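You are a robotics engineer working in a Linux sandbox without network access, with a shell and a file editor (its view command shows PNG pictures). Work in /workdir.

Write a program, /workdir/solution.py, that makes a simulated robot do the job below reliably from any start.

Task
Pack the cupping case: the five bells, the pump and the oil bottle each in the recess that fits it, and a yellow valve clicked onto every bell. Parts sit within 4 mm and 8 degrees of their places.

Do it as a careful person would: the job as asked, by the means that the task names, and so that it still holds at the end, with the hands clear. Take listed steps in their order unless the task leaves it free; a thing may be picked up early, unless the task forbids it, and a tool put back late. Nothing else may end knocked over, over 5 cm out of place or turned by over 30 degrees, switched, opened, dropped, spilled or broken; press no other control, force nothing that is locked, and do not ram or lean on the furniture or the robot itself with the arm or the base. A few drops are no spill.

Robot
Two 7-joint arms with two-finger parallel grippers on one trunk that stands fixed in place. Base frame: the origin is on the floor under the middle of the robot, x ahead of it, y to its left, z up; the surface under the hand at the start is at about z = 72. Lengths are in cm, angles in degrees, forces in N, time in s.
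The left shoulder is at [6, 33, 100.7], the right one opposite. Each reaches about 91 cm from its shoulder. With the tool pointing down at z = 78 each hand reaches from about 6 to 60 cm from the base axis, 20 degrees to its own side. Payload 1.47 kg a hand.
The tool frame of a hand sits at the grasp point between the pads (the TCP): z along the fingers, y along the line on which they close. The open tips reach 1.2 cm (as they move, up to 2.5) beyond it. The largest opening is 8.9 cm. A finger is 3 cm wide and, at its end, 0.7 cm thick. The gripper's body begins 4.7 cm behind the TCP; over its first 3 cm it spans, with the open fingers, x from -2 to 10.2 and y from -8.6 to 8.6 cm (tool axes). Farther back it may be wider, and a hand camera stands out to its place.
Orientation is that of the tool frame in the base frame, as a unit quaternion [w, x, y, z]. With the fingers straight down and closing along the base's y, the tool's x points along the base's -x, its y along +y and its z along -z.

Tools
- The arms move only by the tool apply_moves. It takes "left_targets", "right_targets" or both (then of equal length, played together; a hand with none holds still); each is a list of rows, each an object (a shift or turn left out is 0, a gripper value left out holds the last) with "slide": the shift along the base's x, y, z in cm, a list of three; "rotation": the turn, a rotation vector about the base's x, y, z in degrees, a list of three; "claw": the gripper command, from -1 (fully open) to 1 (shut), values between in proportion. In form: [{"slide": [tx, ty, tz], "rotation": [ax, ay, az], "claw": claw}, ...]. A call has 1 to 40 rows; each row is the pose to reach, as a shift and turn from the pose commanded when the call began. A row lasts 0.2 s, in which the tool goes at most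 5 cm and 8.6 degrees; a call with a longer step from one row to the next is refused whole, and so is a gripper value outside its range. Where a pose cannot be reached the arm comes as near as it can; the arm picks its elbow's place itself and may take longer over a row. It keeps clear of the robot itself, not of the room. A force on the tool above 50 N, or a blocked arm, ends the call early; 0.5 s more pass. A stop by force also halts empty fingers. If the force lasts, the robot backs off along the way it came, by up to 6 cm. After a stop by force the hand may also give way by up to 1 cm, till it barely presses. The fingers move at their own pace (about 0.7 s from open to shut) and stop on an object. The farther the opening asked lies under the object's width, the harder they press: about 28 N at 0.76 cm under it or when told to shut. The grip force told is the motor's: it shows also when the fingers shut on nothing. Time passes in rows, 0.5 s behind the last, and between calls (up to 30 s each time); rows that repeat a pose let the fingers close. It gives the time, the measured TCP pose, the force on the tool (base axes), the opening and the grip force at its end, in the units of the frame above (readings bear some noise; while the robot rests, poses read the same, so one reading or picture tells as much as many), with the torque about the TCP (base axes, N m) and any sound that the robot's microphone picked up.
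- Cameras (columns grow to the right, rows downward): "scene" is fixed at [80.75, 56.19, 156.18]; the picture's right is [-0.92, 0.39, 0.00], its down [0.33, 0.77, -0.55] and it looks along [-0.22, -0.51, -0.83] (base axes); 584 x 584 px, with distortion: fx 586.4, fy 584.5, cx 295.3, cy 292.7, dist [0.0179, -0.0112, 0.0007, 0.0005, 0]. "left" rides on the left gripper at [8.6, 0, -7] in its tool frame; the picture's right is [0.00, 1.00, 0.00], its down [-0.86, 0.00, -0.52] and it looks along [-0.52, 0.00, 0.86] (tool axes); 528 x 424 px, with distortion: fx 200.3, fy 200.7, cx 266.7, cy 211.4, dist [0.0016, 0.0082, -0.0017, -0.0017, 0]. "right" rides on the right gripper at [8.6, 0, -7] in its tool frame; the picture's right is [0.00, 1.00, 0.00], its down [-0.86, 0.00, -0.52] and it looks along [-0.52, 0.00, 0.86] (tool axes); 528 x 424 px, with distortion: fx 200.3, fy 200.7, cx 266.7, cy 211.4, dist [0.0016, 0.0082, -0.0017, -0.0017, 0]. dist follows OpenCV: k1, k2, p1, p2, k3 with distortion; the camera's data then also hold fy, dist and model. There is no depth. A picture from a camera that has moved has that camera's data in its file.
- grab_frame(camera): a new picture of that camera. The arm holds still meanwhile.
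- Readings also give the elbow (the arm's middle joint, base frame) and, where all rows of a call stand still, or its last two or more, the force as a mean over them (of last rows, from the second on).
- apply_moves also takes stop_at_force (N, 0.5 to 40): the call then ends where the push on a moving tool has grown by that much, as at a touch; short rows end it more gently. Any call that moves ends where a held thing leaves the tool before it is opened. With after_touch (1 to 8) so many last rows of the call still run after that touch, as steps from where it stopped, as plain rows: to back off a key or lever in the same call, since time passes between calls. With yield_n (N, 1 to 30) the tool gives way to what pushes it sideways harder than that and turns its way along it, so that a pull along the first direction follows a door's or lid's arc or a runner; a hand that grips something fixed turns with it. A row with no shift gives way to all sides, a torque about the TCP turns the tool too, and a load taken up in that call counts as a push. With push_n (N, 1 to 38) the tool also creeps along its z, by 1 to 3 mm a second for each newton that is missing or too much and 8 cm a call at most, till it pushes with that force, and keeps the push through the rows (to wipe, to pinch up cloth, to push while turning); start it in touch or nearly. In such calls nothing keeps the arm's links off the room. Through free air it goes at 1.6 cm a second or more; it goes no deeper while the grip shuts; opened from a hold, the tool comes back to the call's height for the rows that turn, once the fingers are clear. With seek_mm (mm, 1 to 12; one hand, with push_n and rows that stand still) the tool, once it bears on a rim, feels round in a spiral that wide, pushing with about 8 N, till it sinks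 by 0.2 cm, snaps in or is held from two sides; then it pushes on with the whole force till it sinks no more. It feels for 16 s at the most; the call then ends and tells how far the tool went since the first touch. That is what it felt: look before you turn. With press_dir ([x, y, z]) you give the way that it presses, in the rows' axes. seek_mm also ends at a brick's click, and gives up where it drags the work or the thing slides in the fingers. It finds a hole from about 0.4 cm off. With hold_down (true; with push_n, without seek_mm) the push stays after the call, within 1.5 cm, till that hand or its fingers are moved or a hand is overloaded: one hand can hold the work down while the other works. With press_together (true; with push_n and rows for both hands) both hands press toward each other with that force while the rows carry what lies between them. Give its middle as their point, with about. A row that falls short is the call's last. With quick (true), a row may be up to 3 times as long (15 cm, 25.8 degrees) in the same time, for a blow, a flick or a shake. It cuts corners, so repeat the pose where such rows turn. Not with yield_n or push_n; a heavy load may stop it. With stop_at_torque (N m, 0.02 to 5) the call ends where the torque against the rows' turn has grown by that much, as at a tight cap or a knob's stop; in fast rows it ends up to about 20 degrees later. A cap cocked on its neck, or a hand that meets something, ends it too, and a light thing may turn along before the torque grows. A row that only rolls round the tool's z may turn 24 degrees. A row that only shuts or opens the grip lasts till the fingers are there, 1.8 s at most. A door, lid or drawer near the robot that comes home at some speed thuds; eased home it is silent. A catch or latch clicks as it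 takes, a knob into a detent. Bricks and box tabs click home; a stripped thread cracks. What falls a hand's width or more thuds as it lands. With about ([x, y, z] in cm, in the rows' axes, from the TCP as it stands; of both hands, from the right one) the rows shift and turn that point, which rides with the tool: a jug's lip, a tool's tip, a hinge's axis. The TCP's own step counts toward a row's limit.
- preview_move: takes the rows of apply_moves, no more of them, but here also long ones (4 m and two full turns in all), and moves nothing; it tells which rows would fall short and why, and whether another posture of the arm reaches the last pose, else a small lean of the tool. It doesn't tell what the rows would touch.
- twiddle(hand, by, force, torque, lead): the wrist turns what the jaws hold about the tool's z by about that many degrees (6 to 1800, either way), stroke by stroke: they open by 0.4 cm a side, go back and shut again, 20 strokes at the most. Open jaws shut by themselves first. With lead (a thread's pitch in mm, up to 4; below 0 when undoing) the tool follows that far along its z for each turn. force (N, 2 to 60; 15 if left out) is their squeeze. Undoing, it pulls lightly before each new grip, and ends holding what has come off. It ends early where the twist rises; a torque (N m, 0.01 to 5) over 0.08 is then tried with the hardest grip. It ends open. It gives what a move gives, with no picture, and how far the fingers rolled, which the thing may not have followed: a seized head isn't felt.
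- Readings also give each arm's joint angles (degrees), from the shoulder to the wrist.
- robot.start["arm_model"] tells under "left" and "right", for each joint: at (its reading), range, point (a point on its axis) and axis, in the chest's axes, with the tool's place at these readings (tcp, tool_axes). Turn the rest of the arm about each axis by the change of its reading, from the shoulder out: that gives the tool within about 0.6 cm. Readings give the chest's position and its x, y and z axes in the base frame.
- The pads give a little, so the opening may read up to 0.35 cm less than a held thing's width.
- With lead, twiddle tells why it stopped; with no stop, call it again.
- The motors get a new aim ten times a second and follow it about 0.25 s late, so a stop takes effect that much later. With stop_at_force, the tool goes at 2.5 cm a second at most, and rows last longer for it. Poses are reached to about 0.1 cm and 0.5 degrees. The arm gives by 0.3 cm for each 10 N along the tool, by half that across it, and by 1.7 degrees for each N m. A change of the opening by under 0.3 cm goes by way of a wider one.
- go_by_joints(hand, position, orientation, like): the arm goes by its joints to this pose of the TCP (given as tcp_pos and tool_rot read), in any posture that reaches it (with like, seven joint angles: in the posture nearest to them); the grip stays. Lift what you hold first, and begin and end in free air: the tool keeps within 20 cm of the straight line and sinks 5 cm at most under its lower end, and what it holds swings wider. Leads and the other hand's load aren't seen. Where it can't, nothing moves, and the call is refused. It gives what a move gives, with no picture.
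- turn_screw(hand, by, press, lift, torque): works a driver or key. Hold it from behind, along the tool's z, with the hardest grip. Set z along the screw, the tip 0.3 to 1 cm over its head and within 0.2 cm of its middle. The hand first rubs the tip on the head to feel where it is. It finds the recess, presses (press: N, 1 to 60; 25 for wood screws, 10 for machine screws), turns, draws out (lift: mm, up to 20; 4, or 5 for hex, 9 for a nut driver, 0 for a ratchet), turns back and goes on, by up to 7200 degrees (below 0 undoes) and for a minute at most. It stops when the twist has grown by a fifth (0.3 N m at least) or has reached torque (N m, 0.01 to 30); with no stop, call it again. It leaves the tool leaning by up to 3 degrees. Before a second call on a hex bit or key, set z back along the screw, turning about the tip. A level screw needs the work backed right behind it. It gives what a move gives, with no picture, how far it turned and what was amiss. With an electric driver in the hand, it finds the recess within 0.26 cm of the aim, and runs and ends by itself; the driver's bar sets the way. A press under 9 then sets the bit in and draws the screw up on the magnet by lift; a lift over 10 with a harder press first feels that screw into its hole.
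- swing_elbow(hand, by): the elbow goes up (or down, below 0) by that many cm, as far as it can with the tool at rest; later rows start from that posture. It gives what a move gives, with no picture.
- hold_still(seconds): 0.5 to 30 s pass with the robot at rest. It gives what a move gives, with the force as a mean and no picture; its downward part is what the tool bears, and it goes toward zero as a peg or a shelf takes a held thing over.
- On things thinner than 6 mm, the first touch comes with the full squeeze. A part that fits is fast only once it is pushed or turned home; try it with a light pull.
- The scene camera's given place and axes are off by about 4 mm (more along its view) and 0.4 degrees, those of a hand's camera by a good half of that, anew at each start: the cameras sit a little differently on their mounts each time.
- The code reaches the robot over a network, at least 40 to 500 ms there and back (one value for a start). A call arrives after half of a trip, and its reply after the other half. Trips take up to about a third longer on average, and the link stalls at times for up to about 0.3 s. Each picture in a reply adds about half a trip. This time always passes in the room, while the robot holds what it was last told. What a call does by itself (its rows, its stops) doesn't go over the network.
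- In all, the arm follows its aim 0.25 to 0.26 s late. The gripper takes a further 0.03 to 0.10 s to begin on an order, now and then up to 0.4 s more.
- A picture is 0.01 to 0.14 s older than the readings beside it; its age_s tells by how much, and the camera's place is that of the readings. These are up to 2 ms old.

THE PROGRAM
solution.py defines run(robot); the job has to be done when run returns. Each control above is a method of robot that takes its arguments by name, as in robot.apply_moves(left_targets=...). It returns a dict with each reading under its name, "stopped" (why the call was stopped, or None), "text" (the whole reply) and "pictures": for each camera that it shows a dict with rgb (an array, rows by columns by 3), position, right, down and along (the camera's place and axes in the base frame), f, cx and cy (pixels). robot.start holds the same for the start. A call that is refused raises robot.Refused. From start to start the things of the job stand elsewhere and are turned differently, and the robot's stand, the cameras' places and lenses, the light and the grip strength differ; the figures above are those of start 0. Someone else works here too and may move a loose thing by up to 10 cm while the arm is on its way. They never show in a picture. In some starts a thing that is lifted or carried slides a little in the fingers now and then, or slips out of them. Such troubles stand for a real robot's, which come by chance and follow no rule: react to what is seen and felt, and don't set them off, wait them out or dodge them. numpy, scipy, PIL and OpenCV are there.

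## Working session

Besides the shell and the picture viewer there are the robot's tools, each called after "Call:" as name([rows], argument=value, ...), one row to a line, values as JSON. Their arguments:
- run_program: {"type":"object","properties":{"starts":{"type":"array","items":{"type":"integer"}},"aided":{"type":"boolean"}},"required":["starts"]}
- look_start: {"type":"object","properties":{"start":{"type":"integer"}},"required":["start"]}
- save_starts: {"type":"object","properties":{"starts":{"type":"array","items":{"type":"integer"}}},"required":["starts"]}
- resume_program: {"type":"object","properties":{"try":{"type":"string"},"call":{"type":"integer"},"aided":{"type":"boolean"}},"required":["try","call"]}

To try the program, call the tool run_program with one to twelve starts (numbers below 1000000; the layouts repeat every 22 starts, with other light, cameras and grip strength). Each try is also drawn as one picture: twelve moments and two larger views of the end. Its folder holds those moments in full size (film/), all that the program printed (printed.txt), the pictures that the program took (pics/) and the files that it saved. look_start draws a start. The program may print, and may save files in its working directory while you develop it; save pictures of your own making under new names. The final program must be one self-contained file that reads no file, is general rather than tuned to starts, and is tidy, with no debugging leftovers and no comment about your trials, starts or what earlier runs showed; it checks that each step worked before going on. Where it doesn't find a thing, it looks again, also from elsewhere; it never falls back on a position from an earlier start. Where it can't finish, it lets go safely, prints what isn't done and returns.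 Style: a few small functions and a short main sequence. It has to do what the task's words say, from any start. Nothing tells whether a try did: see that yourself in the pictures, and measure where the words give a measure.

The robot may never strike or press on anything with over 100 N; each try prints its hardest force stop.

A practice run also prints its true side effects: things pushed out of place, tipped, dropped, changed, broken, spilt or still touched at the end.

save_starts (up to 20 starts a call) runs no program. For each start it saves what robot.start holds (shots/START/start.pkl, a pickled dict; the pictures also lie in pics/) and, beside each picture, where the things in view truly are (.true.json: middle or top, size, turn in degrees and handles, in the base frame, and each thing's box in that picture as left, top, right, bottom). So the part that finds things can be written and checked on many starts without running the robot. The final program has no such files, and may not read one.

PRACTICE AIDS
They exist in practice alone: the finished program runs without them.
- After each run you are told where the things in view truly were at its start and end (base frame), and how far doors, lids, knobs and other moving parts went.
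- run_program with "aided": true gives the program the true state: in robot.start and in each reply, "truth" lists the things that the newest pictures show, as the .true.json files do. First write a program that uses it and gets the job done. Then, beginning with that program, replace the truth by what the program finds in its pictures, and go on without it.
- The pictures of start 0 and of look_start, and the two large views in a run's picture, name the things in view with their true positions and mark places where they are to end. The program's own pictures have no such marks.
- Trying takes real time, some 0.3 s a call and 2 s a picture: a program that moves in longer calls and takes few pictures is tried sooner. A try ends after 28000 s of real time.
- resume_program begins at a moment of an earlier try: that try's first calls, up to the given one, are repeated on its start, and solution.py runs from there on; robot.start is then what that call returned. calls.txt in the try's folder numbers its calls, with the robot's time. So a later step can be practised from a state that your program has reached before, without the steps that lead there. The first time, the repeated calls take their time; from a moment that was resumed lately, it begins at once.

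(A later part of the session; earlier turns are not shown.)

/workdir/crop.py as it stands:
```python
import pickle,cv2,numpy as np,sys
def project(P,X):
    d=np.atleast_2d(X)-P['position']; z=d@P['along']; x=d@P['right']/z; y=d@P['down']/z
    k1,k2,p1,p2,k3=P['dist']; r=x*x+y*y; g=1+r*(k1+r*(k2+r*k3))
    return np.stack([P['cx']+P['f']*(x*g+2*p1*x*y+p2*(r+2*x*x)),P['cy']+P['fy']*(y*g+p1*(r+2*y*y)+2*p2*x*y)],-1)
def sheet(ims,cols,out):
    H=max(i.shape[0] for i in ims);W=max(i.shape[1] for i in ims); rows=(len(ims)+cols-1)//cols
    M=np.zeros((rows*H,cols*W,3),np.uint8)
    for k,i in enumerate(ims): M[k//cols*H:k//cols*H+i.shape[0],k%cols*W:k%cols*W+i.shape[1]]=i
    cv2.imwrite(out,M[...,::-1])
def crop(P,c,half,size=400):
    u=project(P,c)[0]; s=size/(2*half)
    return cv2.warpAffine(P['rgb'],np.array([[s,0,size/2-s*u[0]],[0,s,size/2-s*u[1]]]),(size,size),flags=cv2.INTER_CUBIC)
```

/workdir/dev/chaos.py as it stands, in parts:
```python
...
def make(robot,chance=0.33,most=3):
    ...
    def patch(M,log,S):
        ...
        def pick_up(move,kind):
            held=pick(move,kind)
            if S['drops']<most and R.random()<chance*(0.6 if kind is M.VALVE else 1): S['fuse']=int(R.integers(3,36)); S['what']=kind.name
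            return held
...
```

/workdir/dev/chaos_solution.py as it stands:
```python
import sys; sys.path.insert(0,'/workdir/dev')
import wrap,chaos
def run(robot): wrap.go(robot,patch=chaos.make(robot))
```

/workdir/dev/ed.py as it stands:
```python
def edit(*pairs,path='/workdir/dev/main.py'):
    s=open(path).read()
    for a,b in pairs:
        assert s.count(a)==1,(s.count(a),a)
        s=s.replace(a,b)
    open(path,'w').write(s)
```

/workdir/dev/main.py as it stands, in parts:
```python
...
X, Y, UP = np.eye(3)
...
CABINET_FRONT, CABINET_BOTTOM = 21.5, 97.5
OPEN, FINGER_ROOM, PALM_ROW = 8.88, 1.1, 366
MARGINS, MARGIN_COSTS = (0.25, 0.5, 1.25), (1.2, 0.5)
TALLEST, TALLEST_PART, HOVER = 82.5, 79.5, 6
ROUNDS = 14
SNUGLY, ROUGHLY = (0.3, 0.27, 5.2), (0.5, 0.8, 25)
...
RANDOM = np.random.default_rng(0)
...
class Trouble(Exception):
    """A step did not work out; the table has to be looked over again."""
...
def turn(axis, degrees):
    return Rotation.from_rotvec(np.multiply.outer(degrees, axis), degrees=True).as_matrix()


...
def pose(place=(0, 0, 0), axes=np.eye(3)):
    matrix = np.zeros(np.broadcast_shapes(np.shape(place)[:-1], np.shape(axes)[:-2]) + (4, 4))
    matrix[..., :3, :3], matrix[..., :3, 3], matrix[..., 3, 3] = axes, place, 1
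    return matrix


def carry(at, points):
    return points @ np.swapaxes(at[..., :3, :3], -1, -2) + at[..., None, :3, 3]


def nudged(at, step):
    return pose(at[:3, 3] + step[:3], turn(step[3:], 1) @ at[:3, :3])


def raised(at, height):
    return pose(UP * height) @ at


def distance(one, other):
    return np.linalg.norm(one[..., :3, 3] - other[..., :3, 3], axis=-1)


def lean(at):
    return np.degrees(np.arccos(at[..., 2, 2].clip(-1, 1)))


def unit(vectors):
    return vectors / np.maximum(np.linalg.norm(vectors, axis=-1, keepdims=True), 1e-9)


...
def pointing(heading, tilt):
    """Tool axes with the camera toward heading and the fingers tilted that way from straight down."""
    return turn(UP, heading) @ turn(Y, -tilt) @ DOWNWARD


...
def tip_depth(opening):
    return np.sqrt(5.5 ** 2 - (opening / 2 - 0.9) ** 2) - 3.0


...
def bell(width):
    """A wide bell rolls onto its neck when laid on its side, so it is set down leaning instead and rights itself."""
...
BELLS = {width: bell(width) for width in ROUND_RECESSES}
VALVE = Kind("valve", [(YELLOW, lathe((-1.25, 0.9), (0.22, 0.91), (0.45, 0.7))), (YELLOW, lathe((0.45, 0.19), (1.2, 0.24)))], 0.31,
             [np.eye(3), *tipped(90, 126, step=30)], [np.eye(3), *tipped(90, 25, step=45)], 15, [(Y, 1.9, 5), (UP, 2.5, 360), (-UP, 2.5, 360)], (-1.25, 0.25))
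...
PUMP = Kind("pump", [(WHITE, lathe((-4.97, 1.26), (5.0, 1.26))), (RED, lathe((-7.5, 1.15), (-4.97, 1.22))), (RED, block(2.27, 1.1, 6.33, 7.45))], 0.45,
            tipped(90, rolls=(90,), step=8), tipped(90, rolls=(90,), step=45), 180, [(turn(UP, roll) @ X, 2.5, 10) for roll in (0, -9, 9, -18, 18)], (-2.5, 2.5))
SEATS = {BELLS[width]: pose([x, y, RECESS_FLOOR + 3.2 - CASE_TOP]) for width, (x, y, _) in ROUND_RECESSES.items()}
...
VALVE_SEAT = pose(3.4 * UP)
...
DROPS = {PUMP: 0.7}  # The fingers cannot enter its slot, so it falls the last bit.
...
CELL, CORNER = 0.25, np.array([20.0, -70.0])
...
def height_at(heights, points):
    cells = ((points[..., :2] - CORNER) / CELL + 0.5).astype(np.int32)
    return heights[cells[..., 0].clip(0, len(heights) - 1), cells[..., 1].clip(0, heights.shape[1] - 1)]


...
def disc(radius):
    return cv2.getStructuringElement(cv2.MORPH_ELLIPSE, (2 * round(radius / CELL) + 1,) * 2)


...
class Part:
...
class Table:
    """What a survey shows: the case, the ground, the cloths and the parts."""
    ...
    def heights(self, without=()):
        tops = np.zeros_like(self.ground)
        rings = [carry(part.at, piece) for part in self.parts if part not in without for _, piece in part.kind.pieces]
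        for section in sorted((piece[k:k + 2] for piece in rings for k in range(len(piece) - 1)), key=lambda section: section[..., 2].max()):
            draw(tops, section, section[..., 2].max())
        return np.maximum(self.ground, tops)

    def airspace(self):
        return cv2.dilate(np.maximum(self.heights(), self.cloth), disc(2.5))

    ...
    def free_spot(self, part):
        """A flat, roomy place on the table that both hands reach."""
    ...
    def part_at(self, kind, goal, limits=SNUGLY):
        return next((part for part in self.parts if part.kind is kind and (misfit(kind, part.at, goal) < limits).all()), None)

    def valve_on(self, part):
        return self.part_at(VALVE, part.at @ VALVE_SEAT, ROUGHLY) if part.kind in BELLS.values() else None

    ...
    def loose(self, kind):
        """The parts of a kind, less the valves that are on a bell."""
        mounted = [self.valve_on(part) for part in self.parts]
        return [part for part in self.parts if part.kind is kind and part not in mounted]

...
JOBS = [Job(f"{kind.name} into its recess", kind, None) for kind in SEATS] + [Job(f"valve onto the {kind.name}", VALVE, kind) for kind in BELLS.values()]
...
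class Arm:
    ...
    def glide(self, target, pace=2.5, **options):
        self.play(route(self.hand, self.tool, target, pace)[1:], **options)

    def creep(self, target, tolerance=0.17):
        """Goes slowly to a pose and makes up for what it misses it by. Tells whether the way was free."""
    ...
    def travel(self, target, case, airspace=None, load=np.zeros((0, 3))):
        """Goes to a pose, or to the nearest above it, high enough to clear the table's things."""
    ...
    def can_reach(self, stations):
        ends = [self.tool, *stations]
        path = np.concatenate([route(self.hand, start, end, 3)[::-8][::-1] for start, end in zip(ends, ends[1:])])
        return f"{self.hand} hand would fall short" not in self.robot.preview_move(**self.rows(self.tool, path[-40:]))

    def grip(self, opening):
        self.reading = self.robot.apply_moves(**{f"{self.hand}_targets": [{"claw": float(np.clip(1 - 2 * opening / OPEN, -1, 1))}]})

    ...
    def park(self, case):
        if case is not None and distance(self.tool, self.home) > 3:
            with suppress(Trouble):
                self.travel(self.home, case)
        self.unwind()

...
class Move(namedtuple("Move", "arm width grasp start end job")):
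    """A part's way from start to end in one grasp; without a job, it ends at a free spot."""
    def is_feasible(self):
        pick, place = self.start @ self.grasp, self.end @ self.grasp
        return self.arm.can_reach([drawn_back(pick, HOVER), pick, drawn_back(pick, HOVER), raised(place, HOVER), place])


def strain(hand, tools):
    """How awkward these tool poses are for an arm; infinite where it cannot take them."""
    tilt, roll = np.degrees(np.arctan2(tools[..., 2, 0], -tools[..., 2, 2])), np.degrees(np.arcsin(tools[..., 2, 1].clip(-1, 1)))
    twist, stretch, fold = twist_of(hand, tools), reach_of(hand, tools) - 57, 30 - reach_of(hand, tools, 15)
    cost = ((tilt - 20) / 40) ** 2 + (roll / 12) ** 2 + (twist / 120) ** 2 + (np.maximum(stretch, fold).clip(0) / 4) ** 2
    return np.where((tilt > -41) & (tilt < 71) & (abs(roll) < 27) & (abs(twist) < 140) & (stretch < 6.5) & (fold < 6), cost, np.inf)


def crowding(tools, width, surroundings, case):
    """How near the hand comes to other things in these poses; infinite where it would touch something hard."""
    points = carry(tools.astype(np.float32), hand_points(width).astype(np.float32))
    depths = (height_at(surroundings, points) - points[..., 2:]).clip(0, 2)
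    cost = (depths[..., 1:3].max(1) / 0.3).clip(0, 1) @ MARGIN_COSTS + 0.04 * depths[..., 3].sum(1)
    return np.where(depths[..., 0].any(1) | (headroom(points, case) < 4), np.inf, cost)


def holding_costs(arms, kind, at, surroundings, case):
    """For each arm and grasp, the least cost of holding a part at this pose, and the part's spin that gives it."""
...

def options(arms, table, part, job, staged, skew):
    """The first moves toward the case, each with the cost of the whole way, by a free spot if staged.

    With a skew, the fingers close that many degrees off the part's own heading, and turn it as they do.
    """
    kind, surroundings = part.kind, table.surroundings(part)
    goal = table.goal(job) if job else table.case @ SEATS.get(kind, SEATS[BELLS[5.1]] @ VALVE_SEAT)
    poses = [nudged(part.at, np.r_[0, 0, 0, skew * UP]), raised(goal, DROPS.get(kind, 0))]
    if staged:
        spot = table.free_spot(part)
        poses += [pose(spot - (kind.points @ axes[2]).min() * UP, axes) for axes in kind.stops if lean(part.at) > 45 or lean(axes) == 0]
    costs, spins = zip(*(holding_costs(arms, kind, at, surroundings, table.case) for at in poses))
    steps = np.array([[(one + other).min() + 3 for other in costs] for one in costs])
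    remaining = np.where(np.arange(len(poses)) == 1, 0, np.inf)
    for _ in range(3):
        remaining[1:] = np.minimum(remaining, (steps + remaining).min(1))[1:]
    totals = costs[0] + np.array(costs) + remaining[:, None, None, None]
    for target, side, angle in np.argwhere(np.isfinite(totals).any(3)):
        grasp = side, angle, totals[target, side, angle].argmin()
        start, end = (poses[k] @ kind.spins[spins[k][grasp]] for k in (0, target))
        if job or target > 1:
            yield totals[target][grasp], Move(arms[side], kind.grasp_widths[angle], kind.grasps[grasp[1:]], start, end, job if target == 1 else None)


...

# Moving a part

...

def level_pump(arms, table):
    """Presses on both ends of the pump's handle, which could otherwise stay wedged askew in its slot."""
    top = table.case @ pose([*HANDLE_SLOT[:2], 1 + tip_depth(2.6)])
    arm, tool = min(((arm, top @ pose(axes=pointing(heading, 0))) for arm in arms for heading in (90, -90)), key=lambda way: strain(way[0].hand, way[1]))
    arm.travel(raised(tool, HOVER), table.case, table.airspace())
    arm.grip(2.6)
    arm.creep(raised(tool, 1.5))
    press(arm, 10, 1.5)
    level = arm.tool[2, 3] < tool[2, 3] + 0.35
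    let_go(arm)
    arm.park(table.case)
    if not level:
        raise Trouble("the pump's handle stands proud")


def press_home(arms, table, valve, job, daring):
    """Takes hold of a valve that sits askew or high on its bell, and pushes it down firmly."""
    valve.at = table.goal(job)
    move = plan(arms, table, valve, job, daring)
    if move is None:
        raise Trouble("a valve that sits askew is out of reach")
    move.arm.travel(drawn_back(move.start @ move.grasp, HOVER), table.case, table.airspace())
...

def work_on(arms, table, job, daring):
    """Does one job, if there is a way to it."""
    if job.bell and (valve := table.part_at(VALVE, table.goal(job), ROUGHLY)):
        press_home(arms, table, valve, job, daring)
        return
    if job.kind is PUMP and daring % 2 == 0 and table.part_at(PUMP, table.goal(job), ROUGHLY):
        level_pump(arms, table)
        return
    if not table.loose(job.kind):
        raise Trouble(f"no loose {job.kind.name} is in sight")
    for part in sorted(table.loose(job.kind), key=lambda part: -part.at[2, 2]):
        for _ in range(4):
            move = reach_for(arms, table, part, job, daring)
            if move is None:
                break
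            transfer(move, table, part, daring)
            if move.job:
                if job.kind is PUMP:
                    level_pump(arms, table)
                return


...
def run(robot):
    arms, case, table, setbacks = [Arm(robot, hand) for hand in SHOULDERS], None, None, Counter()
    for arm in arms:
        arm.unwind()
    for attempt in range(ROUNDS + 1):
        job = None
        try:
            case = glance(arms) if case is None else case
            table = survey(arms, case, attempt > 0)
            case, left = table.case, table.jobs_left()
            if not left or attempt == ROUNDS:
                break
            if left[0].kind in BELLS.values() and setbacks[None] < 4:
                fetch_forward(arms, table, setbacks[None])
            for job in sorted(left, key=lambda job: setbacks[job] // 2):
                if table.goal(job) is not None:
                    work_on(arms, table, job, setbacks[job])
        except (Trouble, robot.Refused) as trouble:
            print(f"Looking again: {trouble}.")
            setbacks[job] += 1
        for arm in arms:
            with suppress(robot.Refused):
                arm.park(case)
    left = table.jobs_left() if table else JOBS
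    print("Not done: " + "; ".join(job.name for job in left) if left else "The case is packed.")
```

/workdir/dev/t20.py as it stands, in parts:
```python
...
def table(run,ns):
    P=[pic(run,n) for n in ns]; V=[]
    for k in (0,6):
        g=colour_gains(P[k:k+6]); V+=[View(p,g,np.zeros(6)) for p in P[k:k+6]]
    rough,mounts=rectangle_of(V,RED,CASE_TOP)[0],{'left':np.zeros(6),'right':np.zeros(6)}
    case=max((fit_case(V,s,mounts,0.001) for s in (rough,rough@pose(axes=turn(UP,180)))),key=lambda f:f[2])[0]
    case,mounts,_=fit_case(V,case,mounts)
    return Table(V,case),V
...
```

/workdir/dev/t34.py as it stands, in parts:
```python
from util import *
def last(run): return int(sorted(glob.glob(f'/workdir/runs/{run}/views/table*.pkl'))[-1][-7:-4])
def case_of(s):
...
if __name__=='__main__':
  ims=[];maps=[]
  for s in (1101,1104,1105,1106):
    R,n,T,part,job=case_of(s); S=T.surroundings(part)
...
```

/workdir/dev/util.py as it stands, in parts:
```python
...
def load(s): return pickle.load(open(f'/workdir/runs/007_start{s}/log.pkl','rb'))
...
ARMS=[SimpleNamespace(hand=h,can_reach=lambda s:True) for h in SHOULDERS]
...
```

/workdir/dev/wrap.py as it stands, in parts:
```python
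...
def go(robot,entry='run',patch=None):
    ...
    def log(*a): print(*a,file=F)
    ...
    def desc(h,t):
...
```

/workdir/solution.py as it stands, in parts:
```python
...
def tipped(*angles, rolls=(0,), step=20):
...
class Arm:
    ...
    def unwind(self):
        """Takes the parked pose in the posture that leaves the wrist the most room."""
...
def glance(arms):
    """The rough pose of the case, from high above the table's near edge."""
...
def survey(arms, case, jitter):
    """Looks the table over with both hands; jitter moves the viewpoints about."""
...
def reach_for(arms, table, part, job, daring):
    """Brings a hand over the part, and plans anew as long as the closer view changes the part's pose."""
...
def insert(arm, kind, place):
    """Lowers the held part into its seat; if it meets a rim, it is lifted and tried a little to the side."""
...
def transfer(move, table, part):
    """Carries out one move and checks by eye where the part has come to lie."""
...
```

```bash
cd /workdir/dev; python - <<'E'
from ed import edit
s=open('main.py').read()
a=s.index('def options(arms, table, part, job, staged, skew):'); b=s.index('# Moving a part')
new='''def options(arms, table, part, job, staged):
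    """Lists of first moves toward the case, each move with the cost of the whole way, by a free spot if staged.

    In the later lists the fingers close some degrees off the part's own heading, and turn it as they do.
    """
    kind, surroundings = part.kind, table.surroundings(part)
    goal = table.goal(job) if job else table.case @ SEATS.get(kind, SEATS[BELLS[5.1]] @ VALVE_SEAT)
    ends = [raised(goal, DROPS.get(kind, 0))]
    if staged:
        spot = table.free_spot(part)
        ends += [pose(spot - (kind.points @ axes[2]).min() * UP, axes) for axes in kind.stops if lean(part.at) > 45 or lean(axes) == 0]
    costs, spins = zip(*(holding_costs(arms, kind, at, surroundings, table.case) for at in ends))
    steps = np.array([[(one + other).min() + 3 for other in costs] for one in costs])
    remaining = np.where(np.arange(len(ends)) == 0, 0, np.inf)
    for _ in range(3):
        remaining = np.minimum(remaining, (steps + remaining).min(1))
    for skew in (0, 10, -10, 20, -20) if staged else (0,):
        at, moves = nudged(part.at, np.r_[0, 0, 0, skew * UP]), []
        pick_costs, pick_spins = holding_costs(arms, kind, at, surroundings, table.case)
        totals = pick_costs + np.array(costs) + remaining[:, None, None, None]
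        for target, side, angle in np.argwhere(np.isfinite(totals).any(3)):
            grasp = side, angle, totals[target, side, angle].argmin()
            start, end = at @ kind.spins[pick_spins[grasp]], ends[target] @ kind.spins[spins[target][grasp]]
            if job or target:
                moves.append((totals[target][grasp], Move(arms[side], kind.grasp_widths[angle], kind.grasps[grasp[1:]], start, end, None if target else job)))
        yield moves


def plan(arms, table, part, job, daring):
    """The best first move that an arm can really make, or None; daring lets chance have a say."""
    for staged in (False, True):
        for moves in options(arms, table, part, job, staged):
            for cost, move in sorted(moves, key=lambda option: option[0] + daring * RANDOM.random())[:25]:
                if (staged or cost < 6 + daring) and move.is_feasible():
                    return move


def random_strokes(table, part, count=60000):
    """Ways for the shut fingertips to push a part over level ground, as rows of tool poses; and what each gains in room."""
    middle, floor = part.at[:3, 3] * [1, 1, 0], height_at(table.floor, carry(part.at, part.kind.points)).min()
    course, behind, beyond, aside, above, heading, tilt, roll = RANDOM.uniform([0, 1.2, -0.5, -0.8, 0.5, 0, -30, -25], [360, 3.5, 2, 0.8, 1.5, 360, 45, 25], (count, 8)).T
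    lines = pose(middle + np.outer(floor + above, UP), turn(UP, course))
    tips = carry(lines, np.linspace(-behind - part.kind.width / 2, beyond, 4).T[..., None] * X + aside[:, None, None] * Y)
    strokes = pose(tips, (pointing(heading, tilt) @ turn(X, roll))[:, None]) @ pose(-tip_depth(0) * UP)
    track = carry(lines, np.linspace(0, beyond + 1 + part.kind.width / 2, 4).T[..., None] * X)
    level = abs(np.maximum(table.heights([part]), table.cloth) - floor) < 0.2
    room = height_at(ndimage.distance_transform_edt(level) * CELL, track).clip(0, 5)
    gains = 2 * room[:, -1] - 0.5 * np.linalg.norm(track[:, -1] - table.free_spot(part), axis=1) - 2 * above - 3 * abs(aside) + beyond
    passable = room.min(1) > np.minimum(room[:, 0] - 0.3, part.kind.width / 2)
    return strokes[passable], gains[passable]


def plan_stroke(arms, table, part):
    """The arm and the first and last pose of the best stroke that it can really make, or None."""
    strokes, gains = random_strokes(table, part)
    costs = np.array([strain(arm.hand, strokes).max(1) for arm in arms]) - gains
    for stations, without in (([0], None), ([1, 2, 3], part)):
        surroundings, usable = table.surroundings(without), np.flatnonzero(np.isfinite(costs).any(0))
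        for batch in np.array_split(usable, len(usable) // 1000 + 1):
            costs[:, batch] += np.max([crowding(strokes[batch, k], SHUT, surroundings, table.case) for k in stations], 0)
    for side, k in np.c_[np.unravel_index(costs.argsort(None)[:25], costs.shape)]:
        start, end = strokes[k, [0, -1]]
        if np.isfinite(costs[side, k]) and arms[side].can_reach([raised(start, HOVER), start, end, raised(end, HOVER)]):
            return arms[side], start, end


'''
open('main.py','w').write(s[:a]+new+s[b:])
edit(
("OPEN, FINGER_ROOM, PALM_ROW = 8.88, 1.1, 366\n","OPEN, FINGER_ROOM, PALM_ROW = 8.88, 1.1, 366\nSHUT = -FINGER_ROOM\n"),
("return self.part_at(VALVE, part.at @ VALVE_SEAT, ROUGHLY) if part.kind in BELLS.values() else None","return self.part_at(VALVE, part.at @ VALVE_SEAT, ROUGHLY) if part and part.kind in BELLS.values() else None"),
('''def work_on(arms, table, job, daring):
    """Does one job, if there is a way to it."""
    if job.bell and (valve := table.part_at(VALVE, table.goal(job), ROUGHLY)):
        press_home(arms, table, valve, job, daring)
        return
    if job.kind is PUMP and daring % 2 == 0 and table.part_at(PUMP, table.goal(job), ROUGHLY):
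        level_pump(arms, table)
        return
''','''def work_on(arms, table, job, daring):
    """Does one job, and tells whether there was a way to it."""
    if job.bell and (valve := table.part_at(VALVE, table.goal(job), ROUGHLY)):
        press_home(arms, table, valve, job, daring)
        return True
    if job.kind is PUMP and daring % 2 == 0 and table.part_at(PUMP, table.goal(job), ROUGHLY):
        level_pump(arms, table)
        return True
'''),
('''                    level_pump(arms, table)
                return

''','''                    level_pump(arms, table)
                return True
    return False


def shove(arms, table, kind):
    """Pushes a part that no grasp reaches toward more room."""
    for part in RANDOM.permutation(table.loose(kind)):
        if stroke := plan_stroke(arms, table, part):
            arm, start, end = stroke
            arm.travel(raised(start, HOVER), table.case, table.airspace())
            arm.grip(0)
            if arm.creep(start):
                arm.creep(end)
            arm.glide(raised(arm.tool, HOVER), 1.5)
            arm.park(table.case)
            arm.grip(OPEN)
            return
    raise Trouble(f"the fingers cannot get at the {kind.name}")

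'''),
('''            for job in sorted(left, key=lambda job: setbacks[job] // 2):
                if table.goal(job) is not None:
                    work_on(arms, table, job, setbacks[job])
''','''            worked = False
            for job in sorted(left, key=lambda job: setbacks[job] // 2):
                worked |= table.goal(job) is not None and work_on(arms, table, job, setbacks[job])
            if not worked:
                job = left[0]
                shove(arms, table, job.kind)
'''))
E
cat > t37.py <<'E'
from t34 import *
for s in (1104,1105,1101,1106):
    R,n,T,part,job=case_of(s)
    for rep in range(3):
        t=time.time(); r=plan_stroke(ARMS,T,part)
        print(s,part.at[:3,3],'%.1fs'%(time.time()-t),r and (r[0].hand,desc(r[0].hand,r[1]),(r[2]-r[1])[:3,3],carry(r[1],tip_depth(0)*UP[None])[0]-part.at[:3,3]),flush=True)
    t=time.time(); m=plan(ARMS,T,part,job,0); print('  plan %.1fs'%(time.time()-t),m and (desc(m.arm.hand,m.start@m.grasp),desc(m.arm.hand,m.end@m.grasp),lean(m.end)))
E
python t37.py
```

```text
1104 [63.1  -1.66 76.5 ] 1.2s None
1104 [63.1  -1.66 76.5 ] 1.2s None
1104 [63.1  -1.66 76.5 ] 1.1s None
  plan 15.8s None
1105 [69.46 -9.41 73.8 ] 0.6s ('right', '[ 65.3 -10.5 76.1] ti  13 ro -6 tw -16 re 49.4', array([ 4.52, -0.  ,  0.  ]), array([-3.59, -0.77, -0.08]))
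1105 [69.46 -9.41 73.8 ] 0.6s ('right', '[ 65.1 -11.0 76.2] ti  32 ro -4 tw  -4 re 42.1', array([3.23, 0.41, 0.  ]), array([-3.19, -1.09,  0.36]))
1105 [69.46 -9.41 73.8 ] 0.5s ('right', '[ 71.1 -11.6 76.0] ti  42 ro -3 tw  32 re 49.2', array([-4.51,  0.04,  0.  ]), array([ 2.52, -0.81,  0.39]))
  plan 16.5s None
1101 [49.45 -8.52 73.8 ] 2.7s ('right', '[ 47.2 -11.9 75.8] ti  -2 ro -1 tw -31 re 39.3', array([3.56, 4.74, 0.  ]), array([-2.37, -3.33, -0.39]))
1101 [49.45 -8.52 73.8 ] 2.7s ('left', '[ 46.5 -11.8 76.3] ti   8 ro  1 tw  32 re 49.5', array([3.78, 5.07, 0.  ]), array([-2.6 , -3.5 ,  0.06]))
1101 [49.45 -8.52 73.8 ] 2.7s ('left', '[ 47.3 -12.3 76.4] ti  -1 ro  1 tw -52 re 54.5', array([3.22, 5.25, 0.  ]), array([-2.19, -3.67,  0.21]))
  plan 15.0s ('[ 49.4  -8.8 76.1] ti  31 ro  0 tw  52 re 35.6', '[ 42.2   1.1 74.9] ti  -5 ro  0 tw  46 re 43.7', 89.99999999999999)
1106 [ 61.1  -35.61  72.9 ] 2.4s ('right', '[ 65.5 -33.9 75.4] ti  26 ro  3 tw -86 re 53.9', array([-6.25,  0.03,  0.  ]), array([4.3 , 0.68, 0.36]))
1106 [ 61.1  -35.61  72.9 ] 2.4s ('right', '[ 65.2 -34.3 75.6] ti  24 ro -5 tw -98 re 51.7', array([-5.98,  0.41,  0.  ]), array([4.19, 0.28, 0.45]))
1106 [ 61.1  -35.61  72.9 ] 2.2s ('right', '[ 65.4 -34.1 75.6] ti  27 ro  1 tw -86 re 53.1', array([-6.13, -0.65,  0.  ]), array([4.3 , 0.35, 0.57]))
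  plan 14.8s ('[ 61.1 -35.9 75.2] ti   0 ro  0 tw -92 re 47.6', '[ 42.2  -1.9 74.7] ti  64 ro  0 tw  49 re 33.5', 24.99999999999999)
```

```bash
cd /workdir/dev; cat > t38.py <<'E'
from t34 import *
def scene(seed):
    R=np.random.default_rng(seed); _,_,T,part,_=case_of([1101,1104,1105][seed%3])
    T.parts=[p for p in T.parts if p.kind is not VALVE]
    k=R.integers(5); bells=list(BELLS.values())
    for b in bells[:k]:
        p=Part.__new__(Part); p.kind=p.shape=VALVE; p.at=T.case@SEATS[b]@VALVE_SEAT; p.views=[]; T.parts.append(p)
    job=JOBS[7+k]; H=T.heights()
    while True:
        l=R.choice([0,90,90,126,126]); at=pose([*(T.case[:2,3]+R.uniform([-13,-17],[13,17])),0],turn(UP,R.uniform(0,360))@turn(Y,l)); pts=carry(at,VALVE.points)
        h=height_at(H,pts); 
        if np.ptp(h)==0 and h[0]<75.5: break
    part.at=raised(at,h[0]-pts[:,2].min()); T.parts.append(part); return T,part,job
def pickable(T,part):
    S=T.surroundings(part)
    return any(np.isfinite(holding_costs(ARMS,VALVE,nudged(part.at,np.r_[0,0,0,k*UP]),S,T.case)[0]).any() for k in(0,10,-10,20,-20))
if __name__=='__main__':
  for seed in range(int(sys.argv[1]),int(sys.argv[2]),2):
    T,part,job=scene(seed); out=[seed,(part.at-T.case)[:3,3].round(1),'l%.0f'%lean(part.at),job.bell.name]
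    if pickable(T,part): print(*out,'PICK',flush=True); continue
    rem=[]
    for o in sorted(T.parts,key=lambda o:distance(o.at,part.at))[1:6]:
        if o.kind is VALVE: continue
        keep=T.parts; T.parts=[p for p in keep if p not in(o,T.valve_on(o))]; ok=pickable(T,part); T.parts=keep
        if ok: rem.append(o.kind.name+('' if np.isfinite(holding_costs(ARMS,o.kind,o.at,T.surroundings(o),T.case)[0]).any() else '(stuck)'))
    res='STUCK'
    for k in range(4):
        r=plan_stroke(ARMS,T,part)
        if not r: break
        d=(r[2]-r[1])[:3,3]; tip=carry(r[2],tip_depth(0)*UP[None])[0]; part.at=pose(unit(d)*max(0,(tip-part.at[:3,3])@unit(d)+2))@part.at
        if pickable(T,part): res='SHOVE%d'%(k+1); break
    print(*out,res,k,rem,flush=True)
E
(python t38.py 0 100 > /tmp/a0.txt &  python t38.py 1 100 > /tmp/a1.txt; wait); cat /tmp/a0.txt /tmp/a1.txt | grep -v PICK; cat /tmp/a0.txt /tmp/a1.txt | grep -c PICK
```

```text
0 [ -6.  -15.6  -1.7] l126 3.0 cm bell SHOVE1 0 []
4 [ 0.3 16.2 -1.7] l126 3.7 cm bell SHOVE3 2 []
40 [  3.6 -15.6  -1.7] l126 4.4 cm bell STUCK 3 []
46 [0.3 8.4 0.9] l126 4.4 cm bell STUCK 0 ['3.7 cm bell', '5.8 cm bell']
62 [ 8.5 -9.   0.9] l126 4.4 cm bell SHOVE1 0 ['4.4 cm bell']
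92 [  9.3 -15.8  -1.7] l126 4.4 cm bell STUCK 3 []
13 [ 9.2 10.6  0.9] l126 3.0 cm bell SHOVE1 0 ['5.8 cm bell']
41 [-3.9  0.4  0.9] l90 3.7 cm bell SHOVE1 0 ['3.0 cm bell', 'pump(stuck)']
71 [-4.8  5.5  1.2] l0 3.0 cm bell STUCK 0 ['3.0 cm bell', 'pump(stuck)']
73 [-12.2  12.1  -1.7] l126 3.0 cm bell SHOVE2 1 []
97 [  6.4 -15.9  -1.7] l126 5.8 cm bell SHOVE1 0 []
99 [ 1.8 -7.2  0.9] l126 3.0 cm bell STUCK 0 ['4.4 cm bell', 'oil bottle']
88
```

```bash
cd /workdir/dev; cat > exp_shove.py <<'E'
import sys; sys.path.insert(0,'/workdir/dev')
import wrap,numpy as np
def patch(M,log,S):
    def run(robot):
        arms=[M.Arm(robot,h) for h in M.SHOULDERS]
        for a in arms: a.unwind()
        T=M.survey(arms,M.glance(arms),0)
        keep=M.VALVE.stops; M.VALVE.stops=M.tipped(25,step=45)
        for part in [p for p in T.loose(M.VALVE) if M.lean(p.at)>45][:2]:
            try:
                m=M.reach_for(arms,T,part,None,0)
                if m: M.transfer(m,T,part,0); M.print('stood',part.at[:3,3],M.lean(part.at))
            except M.Trouble as t: M.print('trouble',t); [a.park(T.case) for a in arms]
        M.VALVE.stops=keep
        ps=M.plan_stroke
        def plan_stroke(arms,T,part):
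            r=ps(arms,T,part); log('STROKE',part.kind.name,part.at[:3,3],M.lean(part.at),r and (r[0].hand,r[1][:3,3],r[2][:3,3])); return r
        M.plan_stroke=plan_stroke
        for kinds in ([M.VALVE,M.PUMP,M.BELLS[5.8],M.BOTTLE],[M.VALVE,M.BELLS[3.0],M.BELLS[4.4]]):
            for k in kinds:
                try: M.shove(arms,T,k)
                except M.Trouble as t: M.print('trouble',t); [a.park(T.case) for a in arms]
            T=M.survey(arms,T.case,1)
    M.run=run
def run(robot): wrap.go(robot,patch=patch)
E
cp exp_shove.py ../solution.py
```

```text
(no output)
```

Call:
run_program(starts=[1101,1106], aided=true)

```text
start 1101: the program ran to its end; ended at 443 s after 178 calls; force stops 0; side effects: none; picture: runs/029_start1101/film.png
truly, at the start (base frame, cm): largest cupping bell middle [64.2, -15.5, 76.1], turned -9.0 degrees; large cupping bell middle [83.2, 34.0, 75.6], turned -89.0 degrees; medium cupping bell middle [73.9, 46.6, 74.2], turned 22.0 degrees; small cupping bell middle [53.5, -12.1, 76.1], turned -13.0 degrees; smallest cupping bell middle [42.1, -5.1, 73.4], turned -88.0 degrees; cupping pump middle [41.7, 27.2, 73.7], turned 18.0 degrees; mugwort oil bottle middle [41.8, 2.2, 73.3], turned -44.0 degrees; cupping valve middle [41.7, 14.6, 73.2], turned -17.0 degrees; cupping valve middle [50.2, 6.3, 74.1], turned 85.0 degrees; cupping valve middle [47.2, -13.6, 74.1], turned -64.0 degrees; cupping valve middle [44.5, 19.8, 72.9], turned -87.0 degrees; cupping valve middle [61.6, -6.7, 74.1], turned 117.0 degrees; green t-shirt middle [58.9, -31.0, 74.6]; cupping work board middle [63.5, 11.0, 72.4], turned -90.0 degrees; cupping case middle [67.5, 11.0, 74.2], turned -90.0 degrees
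truly, at the end (base frame, cm): largest cupping bell middle [59.9, -11.2, 76.1], turned 4.0 degrees; large cupping bell middle [83.2, 34.0, 75.6], turned -89.0 degrees; medium cupping bell middle [67.7, 44.2, 74.1], turned 77.0 degrees; small cupping bell middle [53.5, -12.1, 76.1], turned -13.0 degrees; smallest cupping bell middle [41.1, 1.0, 73.5], turned 100.0 degrees; cupping pump middle [43.2, 23.6, 73.7], turned 55.0 degrees; mugwort oil bottle middle [41.2, 6.4, 73.3], turned 0.0 degrees; cupping valve middle [41.7, 14.6, 73.2], turned -17.0 degrees; cupping valve middle [50.2, 6.3, 74.1], turned 85.0 degrees; cupping valve middle [44.4, -15.8, 72.9], turned 39.0 degrees; cupping valve middle [39.9, -17.4, 73.2], turned 41.0 degrees; cupping valve middle [61.6, -6.7, 74.1], turned 117.0 degrees; green t-shirt middle [58.9, -31.0, 74.6]; yellow t-shirt middle [59.6, 55.4, 75.0]
truly, parts that move: flat batteries drawer slides from 0 (shut) to 90 (open) mm: 0 at the start, 0 to 0 on the way, 0 at the end; spare pegs drawer slides from 0 (shut) to 90 (open) mm: 0 at the start, 0 to 0 on the way, 0 at the end; rubber bands drawer slides from 0 (shut) to 90 (open) mm: 0 at the start, 0 to 0 on the way, 0 at the end; odds and ends drawer slides from 0 (shut) to 90 (open) mm: 0 at the start, 0 to 0 on the way, 0 at the end
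stood [ 38.38 -19.66  73.25] 0.02249787994145939
pictures 40 calls 178 robot 443 s real 586 s

start 1106: the program ran to its end; ended at 512 s after 180 calls; force stops 0; side effects: none; picture: runs/029_start1106/film.png
truly, at the start (base frame, cm): largest cupping bell middle [48.7, -29.7, 76.1], turned 119.0 degrees; large cupping bell middle [52.1, 22.7, 76.1], turned 159.0 degrees; medium cupping bell middle [72.0, 17.6, 76.1], turned 167.0 degrees; small cupping bell middle [48.4, -9.5, 76.1], turned 179.0 degrees; smallest cupping bell middle [85.6, -26.5, 73.4], turned -91.0 degrees; cupping pump middle [43.8, 10.4, 73.9], turned 15.0 degrees; mugwort oil bottle middle [54.5, 15.8, 76.1], turned -77.0 degrees; cupping valve middle [63.7, -25.7, 74.1], turned -134.0 degrees; cupping valve middle [55.1, -25.0, 74.1], turned 96.0 degrees; cupping valve middle [64.9, -31.7, 74.1], turned -66.0 degrees; cupping valve middle [61.1, -35.6, 73.0], turned 167.0 degrees; cupping valve middle [40.3, -3.1, 73.2], turned 11.0 degrees; green t-shirt middle [58.9, -46.0, 74.6]
truly, at the end (base frame, cm): largest cupping bell middle [42.5, -28.8, 75.2], turned 130.0 degrees; large cupping bell middle [52.1, 22.7, 76.1], turned 159.0 degrees; medium cupping bell middle [66.5, 20.6, 76.1], turned 164.0 degrees; small cupping bell middle [48.4, -9.5, 76.1], turned 179.0 degrees; smallest cupping bell middle [86.4, -22.1, 73.4], turned -96.0 degrees; cupping pump middle [44.6, 6.8, 73.9], turned 50.0 degrees; mugwort oil bottle middle [50.6, 15.8, 76.1], turned -65.0 degrees; cupping valve middle [61.0, -24.4, 74.1], turned -144.0 degrees; cupping valve middle [55.1, -25.0, 74.1], turned 96.0 degrees; cupping valve middle [62.8, -28.4, 74.1], turned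 -70.0 degrees; cupping valve middle [37.9, -17.1, 73.2], turned -171.0 degrees; cupping valve middle [40.3, -3.1, 73.2], turned 11.0 degrees; yellow t-shirt middle [59.6, 40.4, 75.0]; green t-shirt middle [59.0, -45.6, 74.2]
stood [ 37.91 -17.16  73.25] 0.22881707584491603
pictures 41 calls 180 robot 512 s real 716 s
```

```bash
cd /workdir; cp dev/main_v22.py solution.py; ls runs | tail -3
```

```text
028_start1107
029_start1101
029_start1106
```

```bash
cd /workdir; diff solution.py dev/main_v22.py && echo solution=v22; for s in 1101 1106; do echo == $s; grep -v "picture" runs/029_start$s/log.txt | awk '/STROKE|PLAN|PRINT|seen|in hand|SURVEY|STOP/ {print substr($0,1,210)}'; done
```

```text
solution=v22
== 1101
SURVEY case [67.47 11.07 75.45] [-0.    0.    0.06] [array([0.01, 0.26, 0.03, 0.13, 0.34, 0.2 ]), array([ 0.03,  0.02,  0.23, -0.03,  0.12,  0.05])] real 68
PLAN valve [44.45 19.87 72.9 ] t90  right w 1.9 [ 43.7  19.9 75.0] ti  50 ro  0 tw -53 re 49 -> [ 38.5 -19.2 75.1] ti -15 ro  0 tw  66 re 30 STAGE
  seen valve [44.43 19.86 72.9 ] t90 ERR [-0.07  0.06  0.  ] true t90 y-87.0 s0.63
  in hand valve [ 38.6  -23.88  82.48] t25 ERR [ 0.   -0.18 -0.12] true t25 y58.0 moved [0.01 0.   0.01] [-0.    0.08  0.  ] s0.52 | expected valve [ 38.6  -23.89  82.5 ] t25 ERR [ 0.   -0.19 -0.1 ] true t25 y5
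      #50 130s r ap 7 [ 0.    0.   -0.88] {'stop_at_force': 3} -> [ 38.44 -19.11  74.99] F [0.4, 0.6, 1.7] w 1.89 28.2  STOP stopped in row 6 (right hand): the force on the tool changed by as muc 
  seen valve [ 38.38 -19.66  73.25] t0 ERR [-0.02  0.04  0.05] true t0 y61.0 s0.75
PRINT stood [ 38.38 -19.66  73.25] 0.02249787994145939
STROKE valve [ 47.16 -13.54  74.15] 0.0028205104708293907 ('left', array([ 49.61, -15.98,  75.81]), array([ 45.51, -12.44,  75.81]))
STROKE pump [41.71 27.27 73.79] 84.74299942019664 ('left', array([42.17, 31.61, 74.92]), array([41.62, 26.57, 74.92]))
STROKE 5.8 cm bell [ 64.17 -15.43  76.08] 0.019983594112905782 ('right', array([ 67.35, -19.64,  75.78]), array([ 62.96, -14.15,  75.78]))
STROKE oil bottle [41.77  2.2  73.3 ] 90.00100941133707 ('right', array([42.27, -1.2 , 75.07]), array([40.98,  3.86, 75.07]))
SURVEY case [67.47 11.06 75.45] [-0.   -0.    0.05] [array([0.03, 0.21, 0.05, 0.06, 0.32, 0.23]), array([ 0.03,  0.03,  0.22, -0.05,  0.13,  0.06])] real 377
STROKE valve [ 38.36 -19.73  73.25] 0.002025765590430002 ('left', array([ 37.76, -23.62,  75.45]), array([ 37.96, -17.78,  75.45]))
STROKE 3.0 cm bell [42.15 -5.08 73.44] 90.99820528459475 ('left', array([43.78, -9.13, 75.04]), array([41.59, -3.05, 75.04]))
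STROKE 4.4 cm bell [73.86 46.61 74.13] 91.00945322020777 ('left', array([77.7 , 49.74, 75.48]), array([71.7 , 45.88, 75.48]))
SURVEY case [67.47 11.05 75.45] [-0.   -0.    0.01] [array([0.03, 0.27, 0.05, 0.16, 0.32, 0.24]), array([ 0.08,  0.04,  0.22, -0.  ,  0.05,  0.1 ])] real 586
== 1106
SURVEY case [67.48 -3.99 75.45] [-0. -0.  0.] [array([0.07, 0.22, 0.02, 0.41, 0.14, 0.2 ]), array([ 0.23,  0.32, -0.14,  0.18,  0.21, -0.38])] real 80
PLAN valve [ 61.09 -35.56  72.9 ] t90  right w 1.9 [ 61.1 -35.9 75.2] ti   0 ro  0 tw -91 re 47 -> [ 37.1 -16.4 74.7] ti  64 ro  0 tw -73 re 32 STAGE
  seen valve [ 61.14 -35.58  72.9 ] t90 ERR [ 0.04  0.02 -0.1 ] true t86 y167.0 s0.31
  in hand NOT SEEN valve [ 36.29 -15.6   82.33] t25 ERR [ 0.39 -0.4   1.13] true t25 y-165.0 s0.07
  in hand valve [ 40.43 -10.84  84.35] t70 ERR [0.13 0.06 0.45] true t70 y-69.0 moved [-1.06  0.01 -0.4 ] [ 0.    0.06 -0.09] s0.65 | expected valve [ 41.38 -10.21  84.33] t70 ERR [1.08 0.69 0.43] true t70 y-69
      #52 157s r ap 7 [ 0.    0.   -0.88] {'stop_at_force': 3} -> [ 37.62 -16.84  75.78] F [0.4, 0.2, 1.0] w 1.86 22.4  STOP stopped in row 4 (right hand): the force on the tool changed by as muc 
  seen valve [ 37.91 -17.16  73.25] t0 ERR [ 0.01 -0.06  0.05] true t0 y-171.0 s0.70
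PRINT stood [ 37.91 -17.16  73.25] 0.22881707584491603
STROKE valve [ 63.68 -25.74  74.15] 0.005498338741574756 ('right', array([ 67.44, -28.11,  75.95]), array([ 62.68, -25.2 ,  75.95]))
      #63 186s r ap 15 [-4.69  2.89 -0.06] {'stop_at_force': 5} -> [ 63.05 -25.42  76.  ] F [0.2, 0.3, -0.1] w 0.0 22.5 [ 146  -50 -131  100  -44   51    5] STOP stopped in row 15 (right hand): the force on the
STROKE pump [43.76 10.36 73.89] 83.8896210448261 ('left', array([45.07, 15.03, 75.11]), array([42.95,  9.37, 75.11]))
STROKE 5.8 cm bell [ 48.67 -29.78  76.07] 0.04368386446478049 ('right', array([ 54.67, -31.04,  75.76]), array([ 46.72, -29.56,  75.76]))
STROKE oil bottle [54.48 15.83 76.1 ] 0.04592092648210344 ('left', array([58.49, 14.74, 75.89]), array([53.34, 16.63, 75.89]))
SURVEY case [67.48 -3.99 75.45] [-0.   -0.    0.03] [array([0.06, 0.26, 0.03, 0.48, 0.17, 0.19]), array([ 0.24,  0.33, -0.13,  0.2 ,  0.22, -0.4 ])] real 521
STROKE valve [ 64.9  -31.76  74.15] 0.004430797581281741 ('right', array([ 67.6 , -34.46,  75.7 ]), array([ 63.62, -30.34,  75.7 ]))
STROKE 3.0 cm bell [ 85.61 -26.55  73.44] 90.98674200682242 ('right', array([ 82.82, -30.5 ,  75.26]), array([ 84.92, -24.79,  75.26]))
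STROKE 4.4 cm bell [72.   17.58 76.08] 0.04352228544597393 ('left', array([76.34, 15.11, 75.97]), array([69.65, 18.45, 75.97]))
SURVEY case [67.48 -4.01 75.45] [-0.    0.    0.01] [array([0.06, 0.2 , 0.02, 0.4 , 0.17, 0.2 ]), array([ 0.22,  0.3 , -0.14,  0.2 ,  0.25, -0.41])] real 716
```

```bash
cd /workdir/dev; cat > t39.py <<'E'
# last job among packed parts, from each way of resting
from util import *
P=pickle.load(open('/workdir/dev/pool.pkl','rb'))
def mk(kind,at):
    p=Part.__new__(Part); p.kind=p.shape=kind; p.at=at; p.views=[]; p.score=1; return p
CASES=[(j,l) for j in JOBS for l in sorted(set(lean(pose(axes=j.kind.rests)).round().tolist())) if l!=14]
def scene(seed):
    R=np.random.default_rng(seed); job,l=CASES[seed%len(CASES)]; case,ground,cloth,_=P[R.integers(len(P))]
    T=Table.__new__(Table); T.case,T.ground,T.cloth=case,ground,cloth; T.floor=cv2.erode(ground,disc(.25))
    T.parts=[mk(k,case@s) for k,s in SEATS.items() if k is not job.kind]+[mk(VALVE,case@SEATS[b]@VALVE_SEAT) for b in BELLS.values() if b not in(job.kind,job.bell)]
    kind=job.kind; H=cv2.dilate(T.heights(),disc(2)); rests=kind.rests[abs(lean(pose(axes=kind.rests))-l)<1]
    while True:
        at=pose([*(case[:2,3]+R.uniform([-28,-30],[8,30])),0],turn(UP,R.uniform(0,360))@rests[R.integers(len(rests))]); pts=carry(at,kind.points)
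        g=height_at(ground,pts)
        if height_at(H,pts).max()<73 and np.ptp(g)==0 and height_at(cloth,pts).max()==0: break
    part=mk(kind,raised(at,g[0]-pts[:,2].min())); T.parts.append(part); return T,part,job,l
for seed in range(int(sys.argv[1]),int(sys.argv[2]),2):
    T,part,job,l=scene(seed); out=[seed,T.case[1,3].round(),job.name,l,(part.at-T.case)[:2,3].round()]; res='LOOP'
    for k in range(4):
        m=plan(ARMS,T,part,job,0)
        if not m: res='NONE'; break
        out.append(m.arm.hand[0]+'%.0f'%lean(m.end))
        if m.job: res='ok'; break
        part.at=m.end
        if 1<lean(m.end)<45: part.at=pose([*m.end[:2,3],height_at(T.ground,m.end[:3,3])-part.kind.points[:,2].min()])
    print(*out,res,flush=True)
E
(timeout 560 python t39.py 0 66 > /tmp/a0.txt &  timeout 560 python t39.py 1 66 > /tmp/a1.txt; wait); cat /tmp/a0.txt /tmp/a1.txt | sort -n
```

```text
0 6.0 5.8 cm bell into its recess 0.0 [ 1. 25.] l0 ok
1 11.0 5.8 cm bell into its recess 91.0 [  6. -21.] l27 l0 ok
2 6.0 5.8 cm bell into its recess 135.0 [-17.  19.] l27 l0 ok
3 11.0 5.1 cm bell into its recess 0.0 [-25.  -4.] l0 ok
4 1.0 5.1 cm bell into its recess 91.0 [ -4. -22.] l21 l0 ok
5 6.0 5.1 cm bell into its recess 129.0 [-26.  -7.] l21 l0 ok
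6 6.0 4.4 cm bell into its recess 0.0 [-16.  -8.] r0 ok
7 1.0 4.4 cm bell into its recess 91.0 [-17.  22.] r0 ok
8 1.0 4.4 cm bell into its recess 123.0 [-23. -10.] r91 r0 ok
9 6.0 3.7 cm bell into its recess 0.0 [-18.   6.] l0 ok
10 11.0 3.7 cm bell into its recess 91.0 [-10. -22.] r0 ok
11 -4.0 3.7 cm bell into its recess 117.0 [-23.  -2.] r91 r0 ok
12 6.0 3.0 cm bell into its recess 0.0 [  6. -19.] r0 ok
13 6.0 3.0 cm bell into its recess 91.0 [-25.  27.] l91 r0 ok
14 -4.0 3.0 cm bell into its recess 111.0 [-26.   9.] r91 l0 ok
15 1.0 pump into its recess 90.0 [-16.  -2.] l90 ok
16 11.0 oil bottle into its recess 0.0 [-12. -24.] l0 ok
17 6.0 oil bottle into its recess 90.0 [ -6. -25.] r0 ok
18 6.0 valve onto the 5.8 cm bell 0.0 [-17.  14.] l0 ok
19 6.0 valve onto the 5.8 cm bell 90.0 [-17.  13.] l25 l0 ok
20 6.0 valve onto the 5.8 cm bell 126.0 [-11. -23.] r90 l25 l0 ok
21 6.0 valve onto the 5.1 cm bell 0.0 [-24.  27.] r0 ok
22 6.0 valve onto the 5.1 cm bell 90.0 [-26.   3.] r0 ok
23 11.0 valve onto the 5.1 cm bell 126.0 [ -5. -22.] r90 l0 ok
24 -4.0 valve onto the 4.4 cm bell 0.0 [-25.  15.] r0 ok
25 11.0 valve onto the 4.4 cm bell 90.0 [-28. -17.] l0 ok
26 6.0 valve onto the 4.4 cm bell 126.0 [ -8. -19.] r90 r0 ok
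27 11.0 valve onto the 3.7 cm bell 0.0 [-17. -23.] l0 ok
28 6.0 valve onto the 3.7 cm bell 90.0 [-26. -10.] l0 ok
29 1.0 valve onto the 3.7 cm bell 126.0 [-23. -29.] l90 l0 ok
30 -4.0 valve onto the 3.0 cm bell 0.0 [-13. -24.] r0 ok
31 6.0 valve onto the 3.0 cm bell 90.0 [-26.  10.] r25 r0 ok
32 6.0 valve onto the 3.0 cm bell 126.0 [-27. -16.] r90 r0 ok
33 6.0 5.8 cm bell into its recess 0.0 [-8. 24.] l0 ok
34 1.0 5.8 cm bell into its recess 91.0 [ 8. 25.] l27 l0 ok
35 -4.0 5.8 cm bell into its recess 135.0 [-25. -30.] r27 l0 ok
36 -4.0 5.1 cm bell into its recess 0.0 [-14.  24.] r0 ok
37 -4.0 5.1 cm bell into its recess 91.0 [-17.  -3.] r21 r0 ok
38 1.0 5.1 cm bell into its recess 129.0 [-25.  14.] l21 l0 ok
39 11.0 4.4 cm bell into its recess 0.0 [ -9. -22.] l0 ok
40 6.0 4.4 cm bell into its recess 91.0 [-3. 25.] l0 ok
41 6.0 4.4 cm bell into its recess 123.0 [ -0. -22.] r91 r0 ok
42 1.0 3.7 cm bell into its recess 0.0 [-12.  22.] l0 ok
43 11.0 3.7 cm bell into its recess 91.0 [-26. -29.] l0 l0 ok
44 6.0 3.7 cm bell into its recess 117.0 [-13.  26.] l91 r0 ok
45 1.0 3.0 cm bell into its recess 0.0 [-5. 20.] l0 ok
46 11.0 3.0 cm bell into its recess 91.0 [-25. -14.] l0 ok
47 -4.0 3.0 cm bell into its recess 111.0 [ -8. -23.] r91 r0 ok
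48 -4.0 pump into its recess 90.0 [-25.  -1.] r90 ok
49 11.0 oil bottle into its recess 0.0 [-10. -23.] r0 ok
50 11.0 oil bottle into its recess 90.0 [-27.   6.] r0 ok
51 -4.0 valve onto the 5.8 cm bell 0.0 [-17. -15.] l0 ok
52 11.0 valve onto the 5.8 cm bell 90.0 [-11. -23.] l25 l0 ok
53 6.0 valve onto the 5.8 cm bell 126.0 [-24.  10.] l90 l25 l0 ok
54 6.0 valve onto the 5.1 cm bell 0.0 [ -9. -25.] l0 ok
55 11.0 valve onto the 5.1 cm bell 90.0 [-26.  -1.] l0 ok
56 -4.0 valve onto the 5.1 cm bell 126.0 [-27.  29.] r90 r25 r0 ok
57 1.0 valve onto the 4.4 cm bell 0.0 [-11.  20.] r0 ok
58 11.0 valve onto the 4.4 cm bell 90.0 [  2. -22.] r25 l0 ok
59 11.0 valve onto the 4.4 cm bell 126.0 [  2. -23.] r90 r25 l0 ok
60 -4.0 valve onto the 3.7 cm bell 0.0 [-27. -27.] l0 ok
61 6.0 valve onto the 3.7 cm bell 90.0 [-11. -25.] r25 l0 ok
62 6.0 valve onto the 3.7 cm bell 126.0 [-3. 26.] l90 l0 ok
63 11.0 valve onto the 3.0 cm bell 0.0 [  8. -18.] r0 ok
64 11.0 valve onto the 3.0 cm bell 90.0 [ -9. -26.] r0 ok
65 -4.0 valve onto the 3.0 cm bell 126.0 [-23. -29.] l90 l0 ok
```

```bash
cd /workdir; cp dev/main.py dev/main_030.py; sed -i 's/chance\*(0.6 if kind is M.VALVE else 1)/chance*(1.2 if kind is M.VALVE else 0.6)/' dev/chaos.py; cp dev/chaos_solution.py solution.py
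```

```text
(no output)
```

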